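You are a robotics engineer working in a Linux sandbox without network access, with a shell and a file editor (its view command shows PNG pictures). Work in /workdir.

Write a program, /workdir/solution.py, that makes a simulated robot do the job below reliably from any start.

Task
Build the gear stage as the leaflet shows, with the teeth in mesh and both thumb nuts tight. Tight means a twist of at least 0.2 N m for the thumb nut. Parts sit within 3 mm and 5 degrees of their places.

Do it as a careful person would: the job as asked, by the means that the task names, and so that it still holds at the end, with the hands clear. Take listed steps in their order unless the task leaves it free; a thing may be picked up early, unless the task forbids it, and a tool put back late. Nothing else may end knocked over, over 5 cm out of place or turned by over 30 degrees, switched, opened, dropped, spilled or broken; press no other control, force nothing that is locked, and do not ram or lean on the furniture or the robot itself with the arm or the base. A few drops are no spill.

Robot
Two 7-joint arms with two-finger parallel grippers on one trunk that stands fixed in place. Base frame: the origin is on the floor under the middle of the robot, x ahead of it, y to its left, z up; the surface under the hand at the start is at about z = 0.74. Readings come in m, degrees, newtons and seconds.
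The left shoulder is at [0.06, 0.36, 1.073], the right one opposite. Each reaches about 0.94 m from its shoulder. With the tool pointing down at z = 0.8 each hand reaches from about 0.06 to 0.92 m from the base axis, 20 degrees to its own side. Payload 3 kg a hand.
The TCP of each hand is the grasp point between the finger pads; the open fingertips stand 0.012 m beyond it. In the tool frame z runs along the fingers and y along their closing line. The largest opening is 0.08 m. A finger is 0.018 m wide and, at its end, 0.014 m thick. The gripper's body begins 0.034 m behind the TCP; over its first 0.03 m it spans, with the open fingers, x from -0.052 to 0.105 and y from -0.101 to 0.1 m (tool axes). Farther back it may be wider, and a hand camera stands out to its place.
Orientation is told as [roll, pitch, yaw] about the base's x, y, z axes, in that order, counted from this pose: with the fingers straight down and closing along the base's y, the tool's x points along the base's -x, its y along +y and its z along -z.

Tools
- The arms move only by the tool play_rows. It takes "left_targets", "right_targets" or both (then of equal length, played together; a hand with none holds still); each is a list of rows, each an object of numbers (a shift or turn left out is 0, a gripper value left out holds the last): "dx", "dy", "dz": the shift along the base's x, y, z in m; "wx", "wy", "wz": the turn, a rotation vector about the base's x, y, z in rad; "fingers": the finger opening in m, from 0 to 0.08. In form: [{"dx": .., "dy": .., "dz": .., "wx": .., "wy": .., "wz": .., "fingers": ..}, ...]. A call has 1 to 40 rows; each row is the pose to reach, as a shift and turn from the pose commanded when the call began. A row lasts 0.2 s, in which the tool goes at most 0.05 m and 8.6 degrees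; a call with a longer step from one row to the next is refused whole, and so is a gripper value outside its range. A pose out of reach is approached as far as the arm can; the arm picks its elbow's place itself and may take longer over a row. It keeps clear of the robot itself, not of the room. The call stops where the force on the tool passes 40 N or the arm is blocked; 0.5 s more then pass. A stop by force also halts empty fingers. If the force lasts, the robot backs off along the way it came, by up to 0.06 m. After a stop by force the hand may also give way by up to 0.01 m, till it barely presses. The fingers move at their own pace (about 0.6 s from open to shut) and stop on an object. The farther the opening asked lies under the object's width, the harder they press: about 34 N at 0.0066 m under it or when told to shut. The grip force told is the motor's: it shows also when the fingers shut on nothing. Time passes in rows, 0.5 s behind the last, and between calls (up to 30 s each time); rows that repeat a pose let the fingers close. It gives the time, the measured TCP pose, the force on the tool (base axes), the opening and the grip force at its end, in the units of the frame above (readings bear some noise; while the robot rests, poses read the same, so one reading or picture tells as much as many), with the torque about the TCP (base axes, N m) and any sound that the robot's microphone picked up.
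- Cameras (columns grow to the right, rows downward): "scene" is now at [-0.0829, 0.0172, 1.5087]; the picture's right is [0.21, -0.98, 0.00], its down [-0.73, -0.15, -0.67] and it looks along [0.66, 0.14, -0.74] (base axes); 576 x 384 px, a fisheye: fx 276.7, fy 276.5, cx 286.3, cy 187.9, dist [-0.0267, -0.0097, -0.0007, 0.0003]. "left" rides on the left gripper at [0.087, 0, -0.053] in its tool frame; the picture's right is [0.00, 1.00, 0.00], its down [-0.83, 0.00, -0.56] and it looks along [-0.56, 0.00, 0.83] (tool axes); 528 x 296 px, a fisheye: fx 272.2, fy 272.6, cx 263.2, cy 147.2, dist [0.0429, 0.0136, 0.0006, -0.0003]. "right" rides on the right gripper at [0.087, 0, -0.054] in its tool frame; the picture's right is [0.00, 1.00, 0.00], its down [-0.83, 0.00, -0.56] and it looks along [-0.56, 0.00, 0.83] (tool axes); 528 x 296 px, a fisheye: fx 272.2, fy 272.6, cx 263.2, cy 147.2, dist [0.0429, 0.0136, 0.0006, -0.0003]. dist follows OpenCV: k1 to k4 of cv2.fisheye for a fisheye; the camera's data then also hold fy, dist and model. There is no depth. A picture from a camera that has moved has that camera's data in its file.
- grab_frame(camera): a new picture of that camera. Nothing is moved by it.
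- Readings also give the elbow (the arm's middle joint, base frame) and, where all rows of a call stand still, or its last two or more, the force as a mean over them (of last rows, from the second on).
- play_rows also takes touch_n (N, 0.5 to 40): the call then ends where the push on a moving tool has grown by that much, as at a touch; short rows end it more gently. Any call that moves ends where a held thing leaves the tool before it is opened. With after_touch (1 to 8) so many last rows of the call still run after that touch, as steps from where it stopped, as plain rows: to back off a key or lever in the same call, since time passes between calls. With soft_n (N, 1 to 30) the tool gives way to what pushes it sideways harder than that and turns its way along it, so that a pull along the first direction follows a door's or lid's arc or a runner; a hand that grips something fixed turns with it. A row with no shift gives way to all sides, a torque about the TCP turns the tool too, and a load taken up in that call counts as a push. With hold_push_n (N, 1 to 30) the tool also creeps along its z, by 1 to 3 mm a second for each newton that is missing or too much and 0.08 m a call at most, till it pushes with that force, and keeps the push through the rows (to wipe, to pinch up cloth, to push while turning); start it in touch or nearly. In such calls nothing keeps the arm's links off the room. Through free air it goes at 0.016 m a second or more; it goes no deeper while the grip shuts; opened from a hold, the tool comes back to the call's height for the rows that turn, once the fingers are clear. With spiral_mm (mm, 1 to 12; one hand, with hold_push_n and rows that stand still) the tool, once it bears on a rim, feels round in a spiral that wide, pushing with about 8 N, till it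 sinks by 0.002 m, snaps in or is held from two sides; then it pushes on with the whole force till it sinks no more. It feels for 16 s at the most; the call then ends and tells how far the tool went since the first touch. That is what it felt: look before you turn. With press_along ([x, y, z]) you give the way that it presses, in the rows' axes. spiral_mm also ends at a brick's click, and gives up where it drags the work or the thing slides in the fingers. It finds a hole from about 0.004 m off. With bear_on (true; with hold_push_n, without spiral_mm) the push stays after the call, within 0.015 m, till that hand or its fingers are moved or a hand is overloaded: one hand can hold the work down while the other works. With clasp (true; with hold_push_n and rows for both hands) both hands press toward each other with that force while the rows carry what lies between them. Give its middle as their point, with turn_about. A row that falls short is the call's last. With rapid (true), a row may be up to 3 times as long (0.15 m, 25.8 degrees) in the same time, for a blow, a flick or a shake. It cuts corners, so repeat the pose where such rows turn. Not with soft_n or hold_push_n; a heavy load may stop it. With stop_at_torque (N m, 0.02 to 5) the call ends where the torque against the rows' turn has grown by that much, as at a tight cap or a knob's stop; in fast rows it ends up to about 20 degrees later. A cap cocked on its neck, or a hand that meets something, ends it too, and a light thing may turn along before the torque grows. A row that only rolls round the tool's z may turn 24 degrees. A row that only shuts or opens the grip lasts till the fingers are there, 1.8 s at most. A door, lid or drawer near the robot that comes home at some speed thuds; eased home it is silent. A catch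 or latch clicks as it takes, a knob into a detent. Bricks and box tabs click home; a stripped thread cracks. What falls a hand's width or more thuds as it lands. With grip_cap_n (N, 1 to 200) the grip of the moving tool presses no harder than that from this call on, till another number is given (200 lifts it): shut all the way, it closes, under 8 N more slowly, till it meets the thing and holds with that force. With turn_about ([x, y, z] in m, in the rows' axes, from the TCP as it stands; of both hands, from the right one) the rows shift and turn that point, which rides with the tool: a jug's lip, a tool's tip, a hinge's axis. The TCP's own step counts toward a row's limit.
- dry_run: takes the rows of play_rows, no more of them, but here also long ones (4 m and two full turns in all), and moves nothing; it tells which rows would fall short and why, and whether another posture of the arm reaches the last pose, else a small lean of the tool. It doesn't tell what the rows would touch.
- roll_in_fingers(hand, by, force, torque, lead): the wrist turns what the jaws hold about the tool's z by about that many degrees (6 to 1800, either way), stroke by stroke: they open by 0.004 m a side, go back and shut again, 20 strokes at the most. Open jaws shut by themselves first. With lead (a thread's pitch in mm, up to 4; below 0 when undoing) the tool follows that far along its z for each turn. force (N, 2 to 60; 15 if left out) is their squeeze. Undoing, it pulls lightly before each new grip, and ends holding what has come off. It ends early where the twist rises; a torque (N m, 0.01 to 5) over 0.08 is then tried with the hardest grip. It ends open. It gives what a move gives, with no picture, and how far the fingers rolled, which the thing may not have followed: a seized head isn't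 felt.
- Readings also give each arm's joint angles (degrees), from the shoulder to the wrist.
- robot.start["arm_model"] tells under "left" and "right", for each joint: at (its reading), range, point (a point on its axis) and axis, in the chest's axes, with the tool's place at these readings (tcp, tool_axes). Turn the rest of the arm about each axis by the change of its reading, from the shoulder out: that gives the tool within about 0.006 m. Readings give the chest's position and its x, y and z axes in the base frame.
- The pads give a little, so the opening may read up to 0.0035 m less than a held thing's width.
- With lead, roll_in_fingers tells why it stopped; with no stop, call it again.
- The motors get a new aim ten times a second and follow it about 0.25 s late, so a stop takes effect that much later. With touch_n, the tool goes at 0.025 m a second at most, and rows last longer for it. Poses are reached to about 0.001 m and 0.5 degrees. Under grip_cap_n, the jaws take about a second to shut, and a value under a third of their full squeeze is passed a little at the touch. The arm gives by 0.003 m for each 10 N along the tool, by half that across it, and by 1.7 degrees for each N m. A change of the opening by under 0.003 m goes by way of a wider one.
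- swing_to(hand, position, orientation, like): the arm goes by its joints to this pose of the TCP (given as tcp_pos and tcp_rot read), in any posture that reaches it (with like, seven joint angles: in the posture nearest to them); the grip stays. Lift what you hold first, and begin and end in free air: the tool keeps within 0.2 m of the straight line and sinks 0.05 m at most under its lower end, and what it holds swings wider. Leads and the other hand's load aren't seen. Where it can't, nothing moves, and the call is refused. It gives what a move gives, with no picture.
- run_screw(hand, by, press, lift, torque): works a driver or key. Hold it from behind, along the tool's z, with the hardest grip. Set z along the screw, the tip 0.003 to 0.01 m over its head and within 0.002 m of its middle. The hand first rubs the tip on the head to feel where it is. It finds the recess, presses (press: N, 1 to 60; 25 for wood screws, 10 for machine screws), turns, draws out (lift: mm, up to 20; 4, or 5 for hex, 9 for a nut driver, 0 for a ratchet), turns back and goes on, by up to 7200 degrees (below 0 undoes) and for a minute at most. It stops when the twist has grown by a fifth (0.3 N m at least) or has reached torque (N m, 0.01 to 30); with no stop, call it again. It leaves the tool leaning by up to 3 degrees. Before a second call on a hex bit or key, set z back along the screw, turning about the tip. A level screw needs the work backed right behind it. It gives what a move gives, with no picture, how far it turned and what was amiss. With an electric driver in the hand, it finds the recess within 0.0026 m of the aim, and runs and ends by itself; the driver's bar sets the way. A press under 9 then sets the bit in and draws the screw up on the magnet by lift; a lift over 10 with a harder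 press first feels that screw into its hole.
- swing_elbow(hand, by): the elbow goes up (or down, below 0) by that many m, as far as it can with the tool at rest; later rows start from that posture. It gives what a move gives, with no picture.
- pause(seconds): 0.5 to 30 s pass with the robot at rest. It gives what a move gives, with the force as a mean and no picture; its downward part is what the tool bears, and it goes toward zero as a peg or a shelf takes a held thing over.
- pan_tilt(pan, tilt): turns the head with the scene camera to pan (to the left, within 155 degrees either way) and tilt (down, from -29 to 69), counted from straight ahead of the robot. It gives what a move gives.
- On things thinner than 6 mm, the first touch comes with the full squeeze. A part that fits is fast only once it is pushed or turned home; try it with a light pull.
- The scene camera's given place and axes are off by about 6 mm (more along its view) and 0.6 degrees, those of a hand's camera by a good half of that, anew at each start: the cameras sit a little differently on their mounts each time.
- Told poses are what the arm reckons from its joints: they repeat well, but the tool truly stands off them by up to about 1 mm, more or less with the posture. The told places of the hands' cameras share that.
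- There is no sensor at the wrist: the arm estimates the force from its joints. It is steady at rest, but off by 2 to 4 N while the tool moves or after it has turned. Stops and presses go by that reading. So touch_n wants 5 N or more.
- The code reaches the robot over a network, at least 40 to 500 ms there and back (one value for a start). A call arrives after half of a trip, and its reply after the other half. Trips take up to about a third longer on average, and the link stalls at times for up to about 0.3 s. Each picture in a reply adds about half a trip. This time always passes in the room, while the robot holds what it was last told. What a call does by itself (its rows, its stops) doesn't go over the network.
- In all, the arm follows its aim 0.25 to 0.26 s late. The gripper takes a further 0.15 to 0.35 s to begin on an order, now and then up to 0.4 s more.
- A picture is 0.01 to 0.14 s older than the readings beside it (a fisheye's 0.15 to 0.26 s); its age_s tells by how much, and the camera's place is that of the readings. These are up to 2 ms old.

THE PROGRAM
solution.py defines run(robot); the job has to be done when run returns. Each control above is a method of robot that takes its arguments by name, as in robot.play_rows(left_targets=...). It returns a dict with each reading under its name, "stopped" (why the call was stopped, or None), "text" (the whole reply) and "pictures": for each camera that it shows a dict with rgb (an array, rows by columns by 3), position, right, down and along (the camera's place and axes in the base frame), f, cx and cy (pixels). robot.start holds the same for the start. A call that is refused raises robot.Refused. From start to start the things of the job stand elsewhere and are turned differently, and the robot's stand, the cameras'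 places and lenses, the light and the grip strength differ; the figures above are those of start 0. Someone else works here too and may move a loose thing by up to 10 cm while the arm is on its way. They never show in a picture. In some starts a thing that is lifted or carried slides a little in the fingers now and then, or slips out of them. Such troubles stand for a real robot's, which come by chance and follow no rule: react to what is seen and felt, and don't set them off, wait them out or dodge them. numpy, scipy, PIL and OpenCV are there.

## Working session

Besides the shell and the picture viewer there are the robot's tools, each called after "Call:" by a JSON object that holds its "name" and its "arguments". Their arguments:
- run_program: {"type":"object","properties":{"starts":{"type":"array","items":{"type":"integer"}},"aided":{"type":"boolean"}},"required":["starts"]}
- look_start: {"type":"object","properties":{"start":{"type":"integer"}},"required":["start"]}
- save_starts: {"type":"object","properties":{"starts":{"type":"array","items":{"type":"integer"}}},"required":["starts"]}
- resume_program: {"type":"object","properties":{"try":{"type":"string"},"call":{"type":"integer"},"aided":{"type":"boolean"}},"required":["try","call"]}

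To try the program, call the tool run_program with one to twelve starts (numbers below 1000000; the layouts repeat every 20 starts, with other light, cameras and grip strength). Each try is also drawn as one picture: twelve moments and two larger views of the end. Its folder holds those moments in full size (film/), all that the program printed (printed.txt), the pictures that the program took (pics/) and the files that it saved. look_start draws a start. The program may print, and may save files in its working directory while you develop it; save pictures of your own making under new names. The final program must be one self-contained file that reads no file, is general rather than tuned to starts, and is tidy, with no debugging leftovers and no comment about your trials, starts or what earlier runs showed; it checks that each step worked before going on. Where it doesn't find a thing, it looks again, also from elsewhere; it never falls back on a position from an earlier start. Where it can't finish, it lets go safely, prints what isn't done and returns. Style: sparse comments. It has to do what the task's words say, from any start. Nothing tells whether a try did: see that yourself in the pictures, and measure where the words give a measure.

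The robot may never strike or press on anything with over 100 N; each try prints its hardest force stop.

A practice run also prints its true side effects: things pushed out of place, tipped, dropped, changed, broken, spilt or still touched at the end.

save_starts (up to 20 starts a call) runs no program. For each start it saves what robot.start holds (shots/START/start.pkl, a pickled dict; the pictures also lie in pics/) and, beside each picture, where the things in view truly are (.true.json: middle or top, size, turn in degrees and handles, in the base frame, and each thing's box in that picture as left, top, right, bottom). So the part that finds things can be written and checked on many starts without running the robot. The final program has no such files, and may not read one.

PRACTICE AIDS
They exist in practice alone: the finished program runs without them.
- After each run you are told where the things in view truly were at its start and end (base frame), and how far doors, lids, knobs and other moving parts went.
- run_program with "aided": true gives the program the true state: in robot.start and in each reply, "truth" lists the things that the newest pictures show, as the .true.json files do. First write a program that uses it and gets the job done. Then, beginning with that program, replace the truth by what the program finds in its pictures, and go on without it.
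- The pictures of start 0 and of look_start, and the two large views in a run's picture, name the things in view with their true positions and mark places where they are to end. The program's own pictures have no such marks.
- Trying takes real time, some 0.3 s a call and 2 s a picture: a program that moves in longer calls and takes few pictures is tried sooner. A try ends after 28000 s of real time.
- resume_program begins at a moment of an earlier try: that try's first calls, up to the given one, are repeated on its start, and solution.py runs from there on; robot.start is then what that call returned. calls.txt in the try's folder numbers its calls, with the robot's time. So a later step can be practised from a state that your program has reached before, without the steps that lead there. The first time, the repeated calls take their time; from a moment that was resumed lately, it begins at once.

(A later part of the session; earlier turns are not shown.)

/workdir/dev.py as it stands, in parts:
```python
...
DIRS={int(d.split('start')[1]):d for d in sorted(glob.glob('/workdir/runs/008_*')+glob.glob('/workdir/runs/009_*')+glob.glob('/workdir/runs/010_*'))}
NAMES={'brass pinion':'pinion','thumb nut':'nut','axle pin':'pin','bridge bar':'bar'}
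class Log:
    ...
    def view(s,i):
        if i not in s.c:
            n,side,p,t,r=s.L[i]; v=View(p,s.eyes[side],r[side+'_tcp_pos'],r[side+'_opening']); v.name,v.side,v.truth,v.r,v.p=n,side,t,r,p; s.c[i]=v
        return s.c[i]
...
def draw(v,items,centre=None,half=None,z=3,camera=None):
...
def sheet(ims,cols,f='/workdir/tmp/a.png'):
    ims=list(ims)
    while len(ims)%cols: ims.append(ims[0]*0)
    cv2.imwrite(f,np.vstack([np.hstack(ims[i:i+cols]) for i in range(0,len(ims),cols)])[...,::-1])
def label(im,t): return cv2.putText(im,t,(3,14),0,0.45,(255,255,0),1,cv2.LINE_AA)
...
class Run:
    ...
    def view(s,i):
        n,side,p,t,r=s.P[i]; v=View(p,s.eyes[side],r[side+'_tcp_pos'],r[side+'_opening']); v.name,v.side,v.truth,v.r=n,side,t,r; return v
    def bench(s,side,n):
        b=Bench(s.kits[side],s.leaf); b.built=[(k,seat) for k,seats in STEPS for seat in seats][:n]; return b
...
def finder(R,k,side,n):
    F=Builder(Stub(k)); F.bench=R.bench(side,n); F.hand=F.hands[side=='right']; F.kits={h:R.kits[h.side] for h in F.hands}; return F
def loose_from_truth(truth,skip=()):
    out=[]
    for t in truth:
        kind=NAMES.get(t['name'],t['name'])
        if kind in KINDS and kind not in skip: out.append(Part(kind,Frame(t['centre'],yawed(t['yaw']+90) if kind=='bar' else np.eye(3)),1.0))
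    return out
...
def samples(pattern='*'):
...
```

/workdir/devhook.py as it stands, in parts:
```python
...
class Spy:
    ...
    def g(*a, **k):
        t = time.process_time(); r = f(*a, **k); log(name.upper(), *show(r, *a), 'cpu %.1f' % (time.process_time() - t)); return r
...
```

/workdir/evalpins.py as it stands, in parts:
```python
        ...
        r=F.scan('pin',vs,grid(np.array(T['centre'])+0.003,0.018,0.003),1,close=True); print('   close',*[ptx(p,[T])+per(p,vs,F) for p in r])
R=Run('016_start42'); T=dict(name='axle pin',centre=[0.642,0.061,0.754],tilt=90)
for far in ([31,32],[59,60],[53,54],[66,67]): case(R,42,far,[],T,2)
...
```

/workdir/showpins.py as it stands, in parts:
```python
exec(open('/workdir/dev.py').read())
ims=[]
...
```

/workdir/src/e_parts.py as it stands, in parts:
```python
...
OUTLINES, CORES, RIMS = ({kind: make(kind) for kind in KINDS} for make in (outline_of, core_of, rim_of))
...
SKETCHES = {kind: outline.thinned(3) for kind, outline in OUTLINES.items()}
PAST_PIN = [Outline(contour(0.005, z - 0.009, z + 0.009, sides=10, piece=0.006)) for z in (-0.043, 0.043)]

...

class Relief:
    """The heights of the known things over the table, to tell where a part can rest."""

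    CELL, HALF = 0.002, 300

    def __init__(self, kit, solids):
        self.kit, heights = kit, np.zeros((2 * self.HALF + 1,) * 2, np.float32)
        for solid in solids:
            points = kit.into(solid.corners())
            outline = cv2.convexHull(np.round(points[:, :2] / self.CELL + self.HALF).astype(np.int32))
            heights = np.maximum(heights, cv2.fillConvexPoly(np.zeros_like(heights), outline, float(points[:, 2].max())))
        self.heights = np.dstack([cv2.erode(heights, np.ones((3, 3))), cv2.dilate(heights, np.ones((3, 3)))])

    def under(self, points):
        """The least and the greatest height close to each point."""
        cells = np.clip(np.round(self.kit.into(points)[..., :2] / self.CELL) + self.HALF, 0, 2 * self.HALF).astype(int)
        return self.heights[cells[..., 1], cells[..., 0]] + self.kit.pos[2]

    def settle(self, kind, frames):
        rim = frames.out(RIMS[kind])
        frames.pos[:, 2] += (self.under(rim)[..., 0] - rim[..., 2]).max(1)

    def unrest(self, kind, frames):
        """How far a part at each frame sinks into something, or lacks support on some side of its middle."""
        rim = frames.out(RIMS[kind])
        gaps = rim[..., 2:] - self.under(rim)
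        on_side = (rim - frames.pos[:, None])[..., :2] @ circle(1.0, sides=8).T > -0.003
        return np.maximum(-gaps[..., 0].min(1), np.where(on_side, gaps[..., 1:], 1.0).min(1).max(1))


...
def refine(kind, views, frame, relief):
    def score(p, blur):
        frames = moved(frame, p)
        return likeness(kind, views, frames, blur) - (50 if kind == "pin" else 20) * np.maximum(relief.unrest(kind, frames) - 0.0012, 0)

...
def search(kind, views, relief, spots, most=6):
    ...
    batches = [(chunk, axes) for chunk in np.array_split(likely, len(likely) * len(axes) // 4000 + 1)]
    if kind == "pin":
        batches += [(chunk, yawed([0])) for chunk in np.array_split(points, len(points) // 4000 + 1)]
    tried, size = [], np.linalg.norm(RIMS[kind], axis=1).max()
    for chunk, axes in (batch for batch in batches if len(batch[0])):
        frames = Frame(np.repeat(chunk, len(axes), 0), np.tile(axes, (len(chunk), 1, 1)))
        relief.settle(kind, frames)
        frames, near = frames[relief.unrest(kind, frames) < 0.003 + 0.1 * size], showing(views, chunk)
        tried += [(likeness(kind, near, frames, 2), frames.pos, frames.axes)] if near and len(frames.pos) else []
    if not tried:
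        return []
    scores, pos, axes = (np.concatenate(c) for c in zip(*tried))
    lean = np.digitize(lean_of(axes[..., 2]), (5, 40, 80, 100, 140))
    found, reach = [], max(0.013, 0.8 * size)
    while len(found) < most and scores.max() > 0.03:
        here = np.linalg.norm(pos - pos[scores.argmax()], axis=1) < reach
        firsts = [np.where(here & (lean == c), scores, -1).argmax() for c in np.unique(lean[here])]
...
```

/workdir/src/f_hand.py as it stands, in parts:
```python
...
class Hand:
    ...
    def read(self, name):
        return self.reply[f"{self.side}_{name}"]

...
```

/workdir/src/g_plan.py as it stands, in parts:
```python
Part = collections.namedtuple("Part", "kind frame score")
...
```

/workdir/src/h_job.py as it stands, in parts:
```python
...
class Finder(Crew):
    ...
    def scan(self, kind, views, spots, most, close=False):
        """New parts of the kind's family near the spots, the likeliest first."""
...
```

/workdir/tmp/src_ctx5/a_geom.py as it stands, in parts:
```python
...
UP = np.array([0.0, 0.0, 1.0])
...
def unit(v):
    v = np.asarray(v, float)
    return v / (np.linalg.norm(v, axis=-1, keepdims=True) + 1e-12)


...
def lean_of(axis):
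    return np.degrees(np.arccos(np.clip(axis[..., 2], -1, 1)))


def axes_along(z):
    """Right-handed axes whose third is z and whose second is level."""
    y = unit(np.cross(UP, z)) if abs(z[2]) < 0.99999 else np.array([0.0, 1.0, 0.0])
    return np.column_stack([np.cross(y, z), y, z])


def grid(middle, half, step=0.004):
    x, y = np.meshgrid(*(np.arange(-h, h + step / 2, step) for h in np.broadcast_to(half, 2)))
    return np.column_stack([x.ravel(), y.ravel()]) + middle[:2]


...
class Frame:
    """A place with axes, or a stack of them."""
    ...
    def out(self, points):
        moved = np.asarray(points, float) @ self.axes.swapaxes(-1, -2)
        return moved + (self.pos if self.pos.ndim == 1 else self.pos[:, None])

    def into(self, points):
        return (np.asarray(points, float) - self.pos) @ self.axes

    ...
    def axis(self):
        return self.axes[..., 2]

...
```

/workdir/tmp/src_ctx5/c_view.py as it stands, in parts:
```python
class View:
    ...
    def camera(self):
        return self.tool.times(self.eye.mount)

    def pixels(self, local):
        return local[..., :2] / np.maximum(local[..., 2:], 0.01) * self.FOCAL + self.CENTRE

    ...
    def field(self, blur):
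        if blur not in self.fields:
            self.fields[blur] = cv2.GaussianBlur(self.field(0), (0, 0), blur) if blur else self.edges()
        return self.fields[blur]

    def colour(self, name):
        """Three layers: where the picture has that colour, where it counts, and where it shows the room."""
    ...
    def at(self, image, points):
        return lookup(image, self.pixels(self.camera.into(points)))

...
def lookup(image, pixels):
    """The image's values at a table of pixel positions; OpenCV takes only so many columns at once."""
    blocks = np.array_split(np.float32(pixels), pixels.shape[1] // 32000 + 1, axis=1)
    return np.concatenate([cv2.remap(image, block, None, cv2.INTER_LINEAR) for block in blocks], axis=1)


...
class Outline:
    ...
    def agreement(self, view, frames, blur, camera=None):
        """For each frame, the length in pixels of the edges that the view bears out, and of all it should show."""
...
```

View /workdir/tmp/a.png

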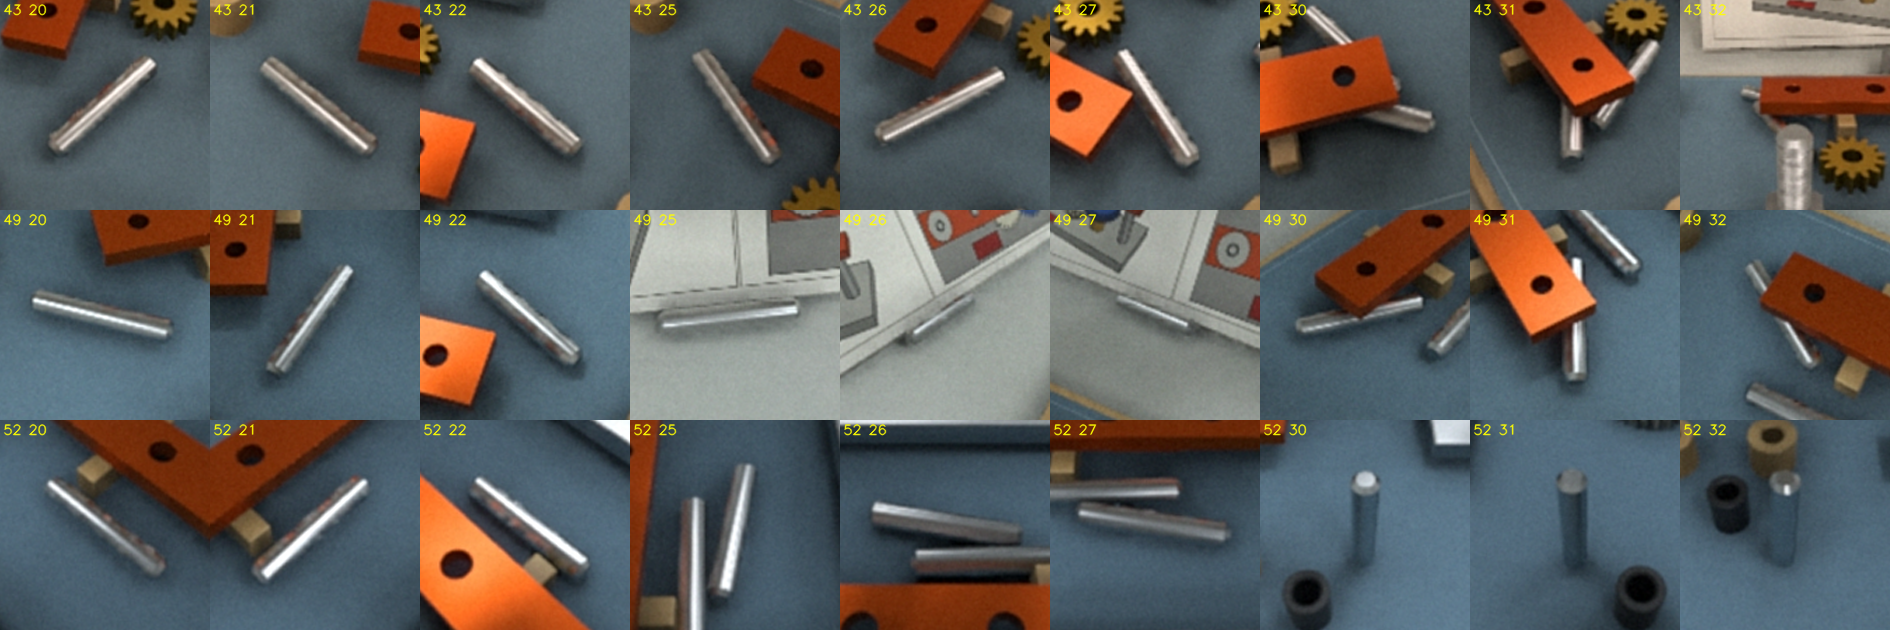

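```bash
cd /workdir && cat > evalpins2.py <<'E'
exec(open('/workdir/dev.py').read())
def tf(t):
    a=np.radians(t['yaw']); tl=np.radians(t['tilt']); return Frame(t['centre'],axes_along(np.array([-np.sin(a)*np.sin(tl),np.cos(a)*np.sin(tl),np.cos(tl)])))
ims=[]
for R,k,a,b,T in samples('017*'):
    vs=[R.view(i) for i in range(a+2,a+5)]; T=min([t for t in vs[0].truth if t['name']=='axle pin'],key=lambda t:np.linalg.norm(np.subtract(t['centre'],T['centre'])))
    F=finder(R,k,vs[0].side,0)
    truth=sum([p[3] for p in R.P[2:18]],[]); truth=list({(t['name'],round(t['centre'][0],2),round(t['centre'][1],2)):t for t in truth}.values())
    F.bench.loose=loose_from_truth(truth,('pin',))+[Part('pin',tf(t),1.0) for t in vs[0].truth if t['name']=='axle pin' and t is not T]
    G=tf(T); print(k,a,end=' ')
    for pr in ((0,1),(1,2),(0,2),(0,1,2)):
        r=F.scan('pin',[vs[i] for i in pr],grid(G.pos+0.003,0.018,0.003),1,close=True)
        if not r: print('| none',end=' '); continue
        p=r[0]; e=G.into(p.frame.pos)*1e3
        print('| %.2f along %4.1f across %4.1f up %4.1f ang %2.0f'%(p.score,e[2],e[1],e[0],np.degrees(np.arccos(min(1,abs(p.frame.axis@G.axis))))),end=' ')
        if pr==(0,1): ims+=[label(draw(vs[i],[(OUTLINES['pin'],p.frame)],G.pos,70,z=2.2),'%d %d %.2f'%(k,a,p.score)) for i in pr]
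    print()
sheet(ims,6)
E
time python3 evalpins2.py
```

```text
43 18 | 0.40 along -2.2 across  3.7 up -0.2 ang  0 | 0.41 along  0.8 across -4.9 up -0.2 ang  4 | 0.41 along  0.3 across -2.0 up -0.2 ang  0 | 0.21 along  0.2 across -1.8 up -0.2 ang  3 
43 23 | 0.37 along -0.8 across -4.9 up -0.2 ang  1 | 0.49 along -1.2 across -4.3 up -0.2 ang  0 | 0.34 along -0.4 across  0.5 up -0.2 ang  2 | 0.37 along -1.0 across -4.7 up -0.2 ang  1 
43 28 | 0.32 along -7.4 across  6.0 up -16.7 ang 44 | 0.11 along -17.1 across -1.6 up -20.4 ang  7 | 0.16 along -5.3 across  5.9 up -17.0 ang 37 | 0.17 along -7.5 across  6.1 up -16.8 ang 45 
49 18 | 0.25 along -0.2 across  3.8 up -0.2 ang  0 | 0.42 along  2.1 across -1.2 up -0.2 ang  0 | 0.47 along  2.8 across -2.7 up -0.2 ang  1 | 0.31 along  2.4 across -3.4 up -0.2 ang  6 
49 23 | 0.17 along  1.2 across  6.6 up -0.2 ang  7 | 0.17 along  4.5 across  1.3 up -0.2 ang  4 | 0.24 along  1.9 across  6.6 up -0.2 ang  2 | 0.05 along -0.7 across  6.1 up -0.2 ang  7 
49 28 | 0.04 along  8.8 across  5.6 up -0.2 ang  8 | 0.16 along  8.0 across -1.1 up -17.9 ang 39 | none | none 
52 18 | 0.36 along  2.1 across  0.6 up -5.3 ang 12 | 0.37 along -1.3 across  0.9 up -0.2 ang  1 | 0.43 along  0.1 across  3.9 up -0.2 ang  0 | 0.28 along  0.6 across  3.5 up -0.2 ang  4 
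52 23 | 0.42 along  0.5 across -5.0 up -5.4 ang 11 | 0.44 along  0.4 across -1.7 up -3.4 ang  7 | 0.43 along  2.2 across -1.7 up -3.7 ang  7 | 0.43 along  0.3 across -1.7 up -3.5 ang  6 
52 28 | 0.68 along -0.0 across -0.2 up -0.2 ang  0 | 0.54 along -0.0 across -0.3 up -0.0 ang  0 | 0.59 along -0.0 across -0.4 up -0.3 ang  0 | 0.61 along -0.0 across -0.2 up -0.2 ang  0 
real	0m12.938s
user	0m13.815s
sys	0m0.490s
```

View /workdir/tmp/a.png

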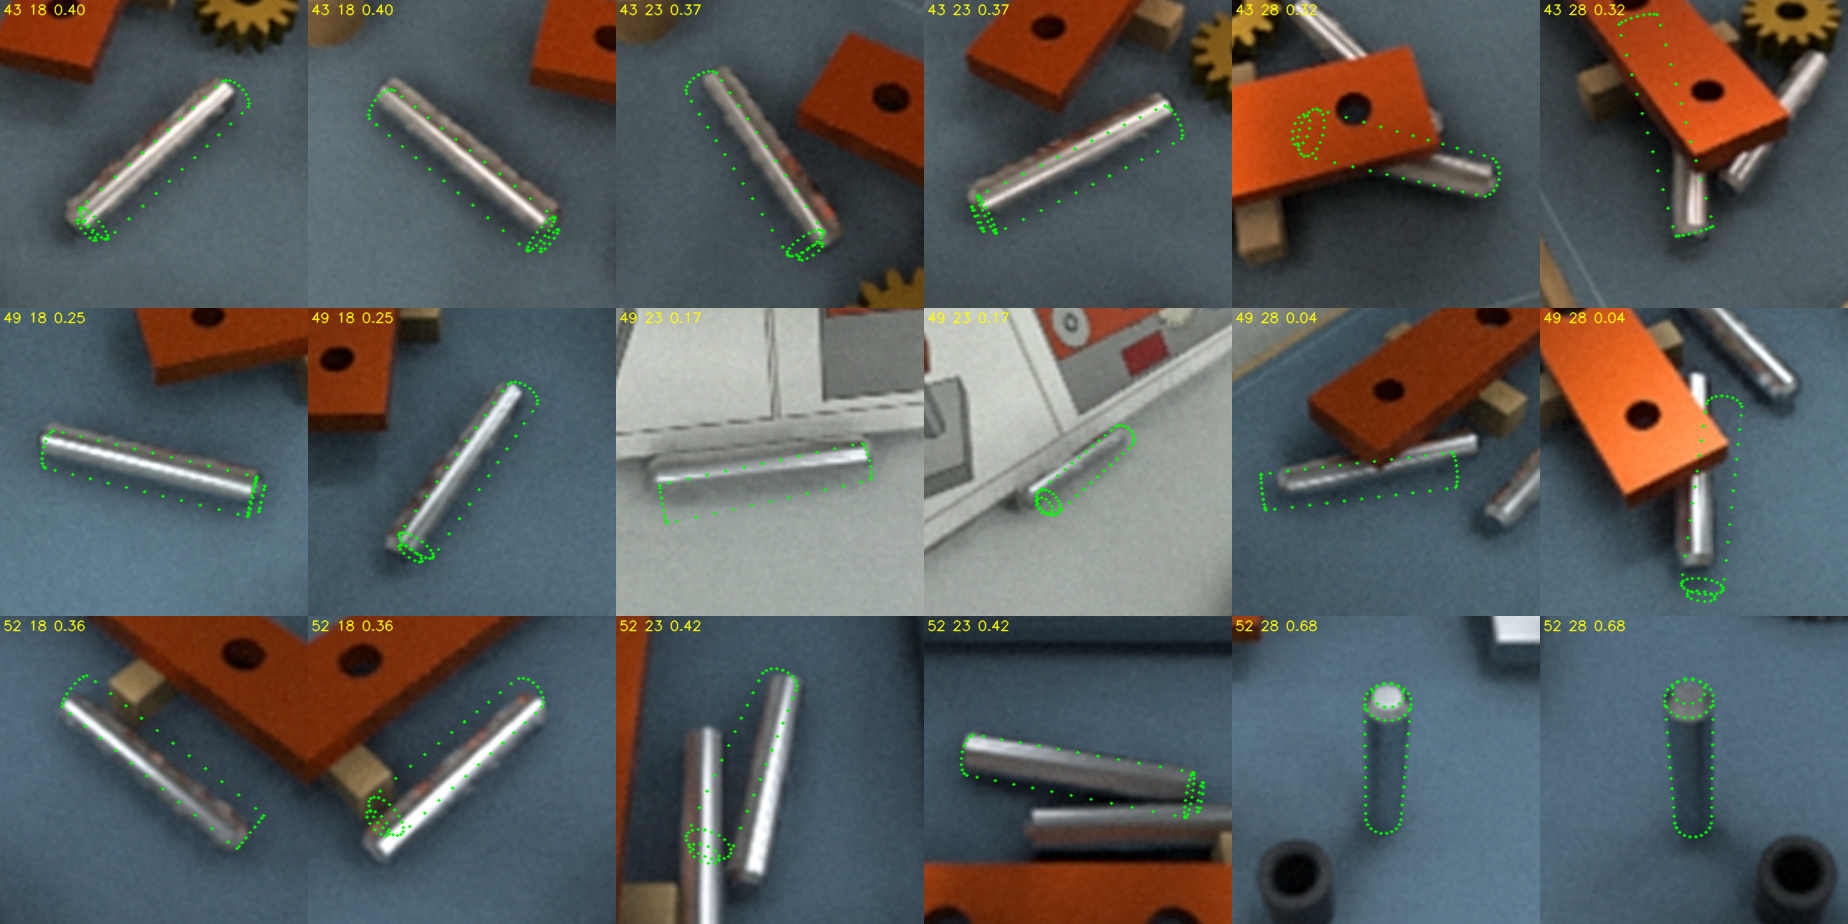

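```bash
cd /workdir && cat > showpins.py <<'E'
exec(open('/workdir/dev.py').read())
def tf(t):
    a=np.radians(t['yaw']); tl=np.radians(t['tilt']); return Frame(t['centre'],axes_along(np.array([-np.sin(a)*np.sin(tl),np.cos(a)*np.sin(tl),np.cos(tl)])))
ims=[];M=[]
def strip(v,G):
    side=unit(np.cross(G.axis,G.pos-v.camera.pos)); side*=np.sign(side[2]+1e-9)
    a,b=np.meshgrid(np.arange(-48,48.1,0.5)*1e-3,np.arange(14,-14.1,-0.5)*1e-3)
    px=v.pixels(v.camera.into(G.pos+a[...,None]*G.axis+b[...,None]*side)); d=px[28,-1]-px[28,0]; d=d/np.linalg.norm(d)
    f=lookup(v.field(0),px); m=f[...,0]*(d[0]**2-d[1]**2)+f[...,1]*2*d[0]*d[1]
    im=lookup(v.image,px); M.append(m)
    return np.vstack([im,np.uint8(np.dstack([np.clip(m,0,1),np.clip(m,0,1),np.clip(np.abs(m),0,1)])*255)])
for R,k,a,b,T in samples('017*'):
    if T['tilt']<80: continue
    for i in range(a+1,a+5):
        v=R.view(i); t=min([t for t in v.truth if t['name']=='axle pin'],key=lambda t:np.linalg.norm(np.subtract(t['centre'],T['centre'])))
        ims.append(strip(v,tf(t)))
R=Run('016_start42'); n=0
for i in range(31,len(R.P)):
    T=[t for t in R.P[i][3] if t['name']=='axle pin' and t['tilt']>80]
    if T and n<16 and i%2: ims.append(strip(R.view(i),tf(T[0]))); n+=1
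sheet(ims,8); m=np.mean(M,0); print(np.round(m[:,50:143].mean(1)[::2],2)); print(np.round(m[20:37].mean(0)[::4],2))
E
python3 showpins.py
```

```text
[0.03 0.05 0.06 0.05 0.05 0.04 0.04 0.04 0.08 0.23 0.32 0.26 0.2  0.33 0.37 0.31 0.3  0.35 0.27 0.21 0.16 0.15 0.16 0.19 0.2  0.14 0.09 0.07 0.04]
[-0.01 -0.01 -0.05 -0.05 -0.03 -0.04 -0.03 -0.08 -0.08 -0.05  0.08  0.23  0.31  0.33  0.33  0.32  0.31  0.31  0.3   0.31  0.32  0.32  0.31  0.3   0.28  0.28
  0.29  0.28  0.3   0.29  0.29  0.29  0.3   0.3   0.3   0.29  0.29  0.15 -0.01 -0.07 -0.03 -0.05 -0.03  0.01  0.01 -0.02  0.01 -0.03  0.  ]
```

View /workdir/tmp/a.png

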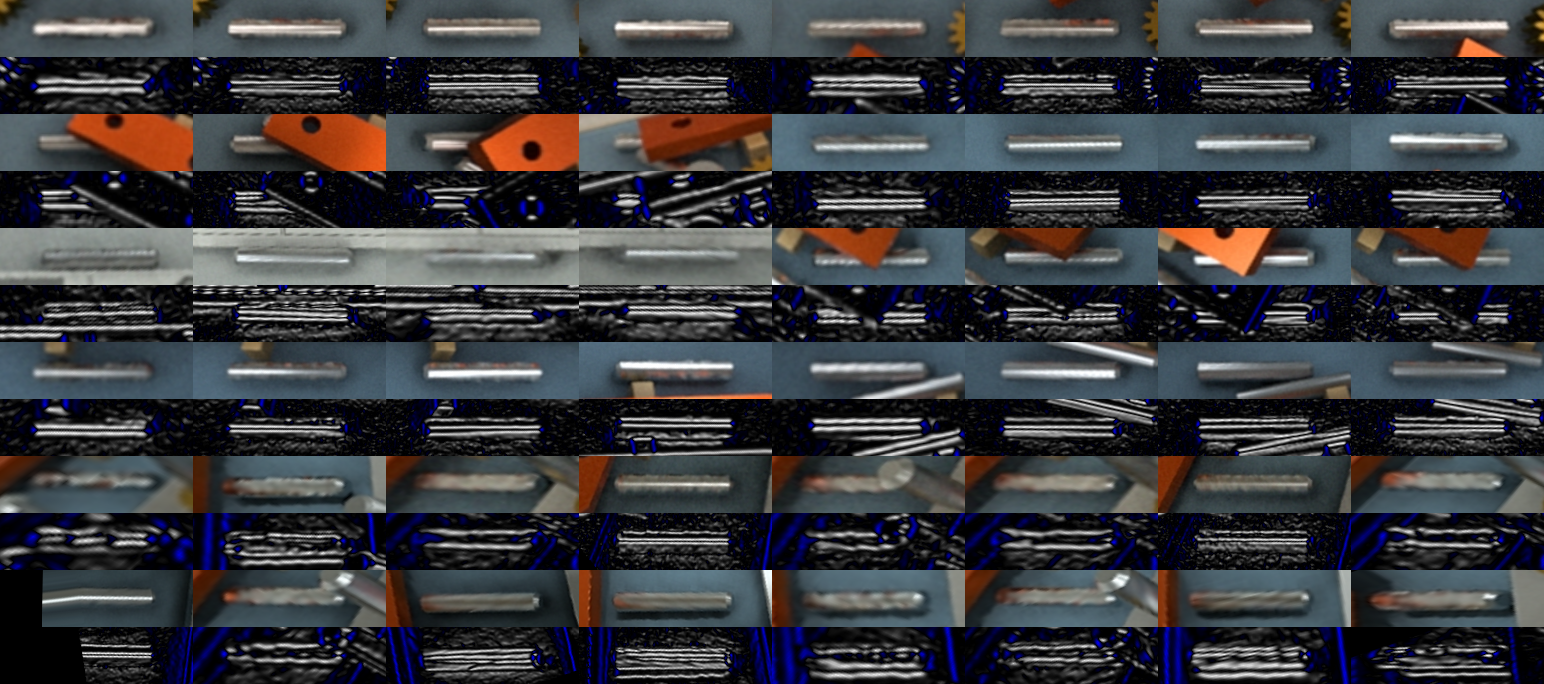

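```bash
cd /workdir && python3 - <<'E'
def sub(f, a, b, n=1):
    s = open(f).read(); assert s.count(a) >= 1, (f, a); open(f, 'w').write(s.replace(a, b, n))
s = open('src/e_parts.py').read()
a, b = s.index('PAST_PIN = '), s.index('class Relief')
s = s[:a] + '''

def tinge(kind, views, frames):
    """For each view and frame: the shares of a part's core that have its colour, that count, and that are in the picture."""
    return np.array([v.at(v.colour(kind), frames.out(CORES[kind])).mean(1) for v in views]).transpose(2, 0, 1)


def likeness(kind, views, frames, blur):
    """How well the views bear out a part at each of the frames, by its edges and its colour."""
    found, due = np.sum([(SKETCHES if blur > 1.5 else OUTLINES)[kind].agreement(v, frames, blur) for v in views], 0)
    tint, seen, shown = tinge(kind, views, frames)
    usual = sum(share * v.FOCAL / np.linalg.norm(frames.pos - v.camera.pos, axis=1) for share, v in zip(shown, views))
    # A standing pin mirrors the ground and has no colour of its own.
    off_colour = np.maximum(0.75 - tint.sum(0) / (seen.sum(0) + 0.1), 0) * (kind != "pin")
    return found / np.sqrt((due + 20) * (usual * OUTLINES[kind].length + 20)) - 0.4 * off_colour


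def band(view, frames, blur, along, across):
    """How much of the edges runs with a pin's axis, at these distances along it and across the line of sight."""
    side = unit(np.cross(frames.axis, frames.pos - view.camera.pos))
    along, across = (g.reshape(-1, 1) for g in np.meshgrid(along, across))
    points = frames.pos[:, None] + along * frames.axis[:, None] + (across + 0.0012 * side[:, None, 2:]) * side[:, None]
    dx, dy = unit(np.diff(view.pixels(view.camera.into(frames.out([-0.01 * UP, 0.01 * UP]))), axis=1)[:, 0]).T
    found = view.at(view.field(blur), points).mean(1)
    return found[:, 0] * (dx * dx - dy * dy) + found[:, 1] * 2 * dx * dy


def loose_likeness(kind, views, frames, blur):
    """Any straight edge is like a pin's, so all views must agree on a loose one, and its edges must end where it does."""
    if kind != "pin":
        return likeness(kind, views, frames, blur)
    blur, across = max(blur, 1.5 * (lean_of(np.abs(frames.axis)).mean() > 35)), np.linspace(-0.0035, 0.0035, 6)
    past = sum(np.mean([band(v, frames, blur, end * np.array([0.03, 0.034, 0.04]), across) for v in views], 0).clip(-0.05) for end in (1, -1))
    if lean_of(np.abs(frames.axis)).mean() < 35:
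        each = [likeness(kind, [v], frames, blur) for v in views]
        return (np.mean(each, 0) + np.min(each, 0)) / 2 - past
    along = np.linspace(-0.025, 0.025, 8)
    each = [band(v, frames, blur, along, across) - 0.25 * band(v, frames, blur, along, (-0.008, 0.008)) for v in views]
    tint, seen, _ = tinge(kind, views, frames).sum(1)
    return (np.mean(each, 0) + np.min(each, 0)) / np.sqrt(seen / len(views) + 0.1) - past - 0.4 * np.maximum(0.75 - tint / (seen + 0.1), 0)


''' + s[b:]
s = s.replace('return likeness(kind, views, frames, blur) - (50', 'return loose_likeness(kind, views, frames, blur) - (50')
s = s.replace('tried += [(likeness(kind, near, frames, 2)', 'tried += [(loose_likeness(kind, near, frames, 2)')
open('src/e_parts.py', 'w').write(s)
E
time python3 evalpins2.py; sed -i 's/likeness(.pin./loose_likeness("pin"/; s/^for R,k,a,b,T in samples.*/for R,k,a,b,T in samples("017*"): case(R,k,[a,a+1],[],T)/' evalpins.py;  python3 evalpins.py 2>&1 | cut -c1-150
```

```text
43 18 | 0.68 along -0.8 across  1.1 up -0.2 ang  3 | 0.68 along -0.7 across -0.4 up -0.2 ang  1 | 0.67 along -1.3 across  0.6 up -0.2 ang  2 | 0.68 along -0.9 across  0.5 up -0.2 ang  2 
43 23 | 0.71 along -0.1 across -0.4 up -0.2 ang  1 | 0.70 along  1.3 across -0.5 up -0.2 ang  0 | 0.70 along  0.2 across -0.3 up -0.2 ang  1 | 0.70 along  0.3 across -0.4 up -0.2 ang  0 
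43 28 | 0.32 along -7.9 across  5.9 up -19.1 ang 51 | 0.28 along -8.0 across  1.2 up -19.2 ang 13 | 0.22 along -5.5 across  7.4 up -20.0 ang  7 | 0.22 along -7.7 across  6.9 up -20.4 ang 24 
49 18 | 0.71 along  0.4 across  1.0 up -0.2 ang  1 | 0.69 along -0.2 across  1.4 up -0.2 ang  0 | 0.70 along  0.1 across  1.1 up -0.2 ang  0 | 0.70 along  0.2 across  1.1 up -0.2 ang  0 
49 23 | 0.41 along  2.8 across  5.5 up -0.2 ang  2 | 0.28 along  0.9 across  7.7 up -0.2 ang 10 | 0.29 along  2.4 across  6.9 up -0.2 ang 13 | 0.30 along  0.5 across  7.0 up -0.2 ang  9 
49 28 | 0.25 along  9.1 across  5.0 up -4.1 ang 14 | 0.39 along  6.7 across  3.8 up -19.1 ang 38 | 0.26 along  9.1 across  5.2 up -20.0 ang 45 | 0.25 along  8.5 across  5.0 up -19.9 ang 44 
52 18 | 0.64 along -0.8 across -0.8 up -0.2 ang  1 | 0.63 along -0.0 across -0.4 up -0.2 ang  0 | 0.58 along -0.9 across -0.5 up -0.2 ang  1 | 0.61 along -0.4 across -0.5 up -0.2 ang  1 
52 23 | 0.63 along -0.2 across  0.1 up -0.2 ang  2 | 0.60 along -0.4 across -0.5 up -1.4 ang  5 | 0.69 along  0.2 across  0.3 up -0.2 ang  1 | 0.63 along -0.3 across  0.0 up -0.2 ang  2 
52 28 | 0.60 along -0.0 across -0.1 up -0.2 ang  0 | 0.52 along -0.0 across -0.4 up -0.2 ang  0 | 0.49 along -0.0 across -0.5 up -0.1 ang  0 | 0.50 along -0.0 across -0.4 up -0.2 ang  0 
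42 [31, 32] 3.2 
      0.46 [0.643, 0.062, 0.754] lean 90 TRUE [0.7 1.4 0.2] tilt 90[0.44, 0.43] 
      0.26 [0.756, 0.264, 0.752] lean 78 false[0.26, -0.3] 
      0.26 [0.455, -0.068, 0.751] lean 76 false[0.22, 0.27] 
      0.24 [0.461, -0.041, 0.745] lean 90 false[0.24, 0.18]
42 [59, 60] 2.3 
      0.45 [0.643, 0.06, 0.755] lean 86 TRUE [ 0.8 -1.   0.9] tilt 90[0.55, 0.38] 
      0.26 [0.741, -0.024, 0.755] lean 66 false[0.27, 0.14] 
      0.19 [0.568, -0.064, 0.77] lean 68 false[0.24, 0.15] 
      0.17 [0.46, -0.036, 0.754] lean 70 false[0.13, 0.22]
42 [53, 54] 2.1 
      0.74 [0.643, 0.062, 0.755] lean 87 TRUE [0.6 1.  1.4] tilt 90[0.74, 0.71] 
      0.46 [0.689, 0.291, 0.791] lean 0 false[0.0, -0.0] 
      0.26 [0.77, 0.244, 0.745] lean 90 false[-0.3, 0.21] 
      0.24 [0.457, -0.066, 0.751] lean 79 false[0.22, 0.24]
42 [66, 67] 1.3 
      0.41 [0.577, 0.019, 0.772] lean 77 false[0.41, -0.3] 
      0.37 [0.556, 0.038, 0.783] lean 75 false[0.37, -0.3] 
      0.35 [0.693, 0.287, 0.792] lean 0 false[0.0, 0.13] 
      0.32 [0.608, -0.015, 0.754] lean 90 false[0.23, -0.3]
43 [18, 19] 2.2 
      0.76 [0.551, -0.012, 0.754] lean 90 TRUE [-0.2 -0.4  0.2] tilt 90[0.76, 0.75] 
      0.45 [0.65, -0.086, 0.755] lean 67 false[-0.33, 0.45] 
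      0.28 [0.676, -0.095, 0.745] lean 90 false[-0.3, 0.26] 
      0.27 [0.686, -0.068, 0.745] lean 90 false[-0.3, 0.25]
43 [23, 24] 2.4 
      0.78 [0.564, -0.02, 0.754] lean 90 TRUE [0.1 0.2 0.2] tilt 90[0.75, 0.85] 
      0.74 [0.527, 0.031, 0.754] lean 90 TRUE [-0.1  0.5  0.2] tilt 90[0.69, 0.82] 
      0.34 [0.781, 0.073, 0.745] lean 90 false[-0.3, 0.34] 
      0.23 [0.455, -0.131, 0.802] lean 0 false[-0.0, 0.0]
43 [28, 29] 2.7 
      0.41 [0.544, -0.051, 0.76] lean 77 false[0.39, 0.36] 
      0.37 [0.759, 0.044, 0.745] lean 90 false[-0.3, 0.34] 
      0.37 [0.717, 0.045, 0.745] lean 90 false[-0.3, 0.32] 
      0.34 [0.784, 0.037, 0.745] lean 90 false[-0.3, 0.34]
49 [18, 19] 3.1 
      0.71 [0.504, 0.134, 0.754] lean 90 TRUE [0.6 1.9 0.2] tilt 90[0.68, 0.72] 
      0.19 [0.597, 0.302, 0.754] lean 90 false[0.28, 0.14] 
      0.16 [0.418, -0.028, 0.778] lean 63 false[0.2, 0.15] 
      0.16 [0.602, 0.063, 0.75] lean 83 false[0.2, 0.15]
49 [23, 24] 1.8 
      0.56 [0.521, 0.135, 0.767] lean 59 false[-0.3, 0.56] 
      0.46 [0.675, 0.001, 0.745] lean 90 TRUE [1.1 1.6 0.2] tilt 90[-0.3, 0.46] 
      0.39 [0.753, 0.203, 0.745] lean 90 false[-0.3, 0.34] 
      0.31 [0.771, 0.232, 0.745] lean 90 false[-0.3, 0.27]
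49 [28, 29] 2.3 
      0.77 [0.493, 0.085, 0.754] lean 90 TRUE [-0.   0.9  0.2] tilt 90[0.76, 0.75] 
      0.47 [0.74, 0.202, 0.745] lean 90 false[-0.3, 0.47] 
      0.27 [0.721, 0.206, 0.745] lean 90 false[-0.3, 0.23] 
      0.21 [0.695, 0.164, 0.745] lean 90 false[-0.3, 0.19]
52 [18, 19] 2.1 
      0.82 [0.501, 0.063, 0.754] lean 90 TRUE [-0.9  1.6  0.2] tilt 90[0.79, 0.81] 
      0.60 [0.677, 0.179, 0.745] lean 90 false[-0.3, 0.53] 
      0.16 [0.598, 0.098, 0.753] lean 89 false[0.22, 0.13] 
      0.16 [0.598, 0.039, 0.753] lean 90 false[0.23, 0.13]
52 [23, 24] 2.0 
      0.72 [0.504, 0.061, 0.754] lean 90 TRUE [-0.5 -0.7  0.2] tilt 90[0.68, 0.85] 
      0.69 [0.489, 0.044, 0.754] lean 90 TRUE [-1.   0.   0.2] tilt 90[0.61, 0.76] 
      0.17 [0.299, -0.099, 0.751] lean 80 false[0.21, 0.13]
52 [28, 29] 2.1 
      0.79 [0.489, 0.043, 0.754] lean 90 TRUE [-0.7 -1.   0.2] tilt 90[0.78, 0.79] 
      0.78 [0.504, 0.06, 0.754] lean 90 TRUE [-0.8 -2.3  0.2] tilt 90[0.76, 0.87] 
      0.43 [0.482, 0.185, 0.778] lean 0 TRUE [-0.6 -0.3 -0. ] tilt 0[0.45, 0.25] 
      0.30 [0.67, 0.179, 0.745] lean 90 false[0.37, 0.24]
real	0m13.304s
user	0m13.229s
sys	0m0.388s
```

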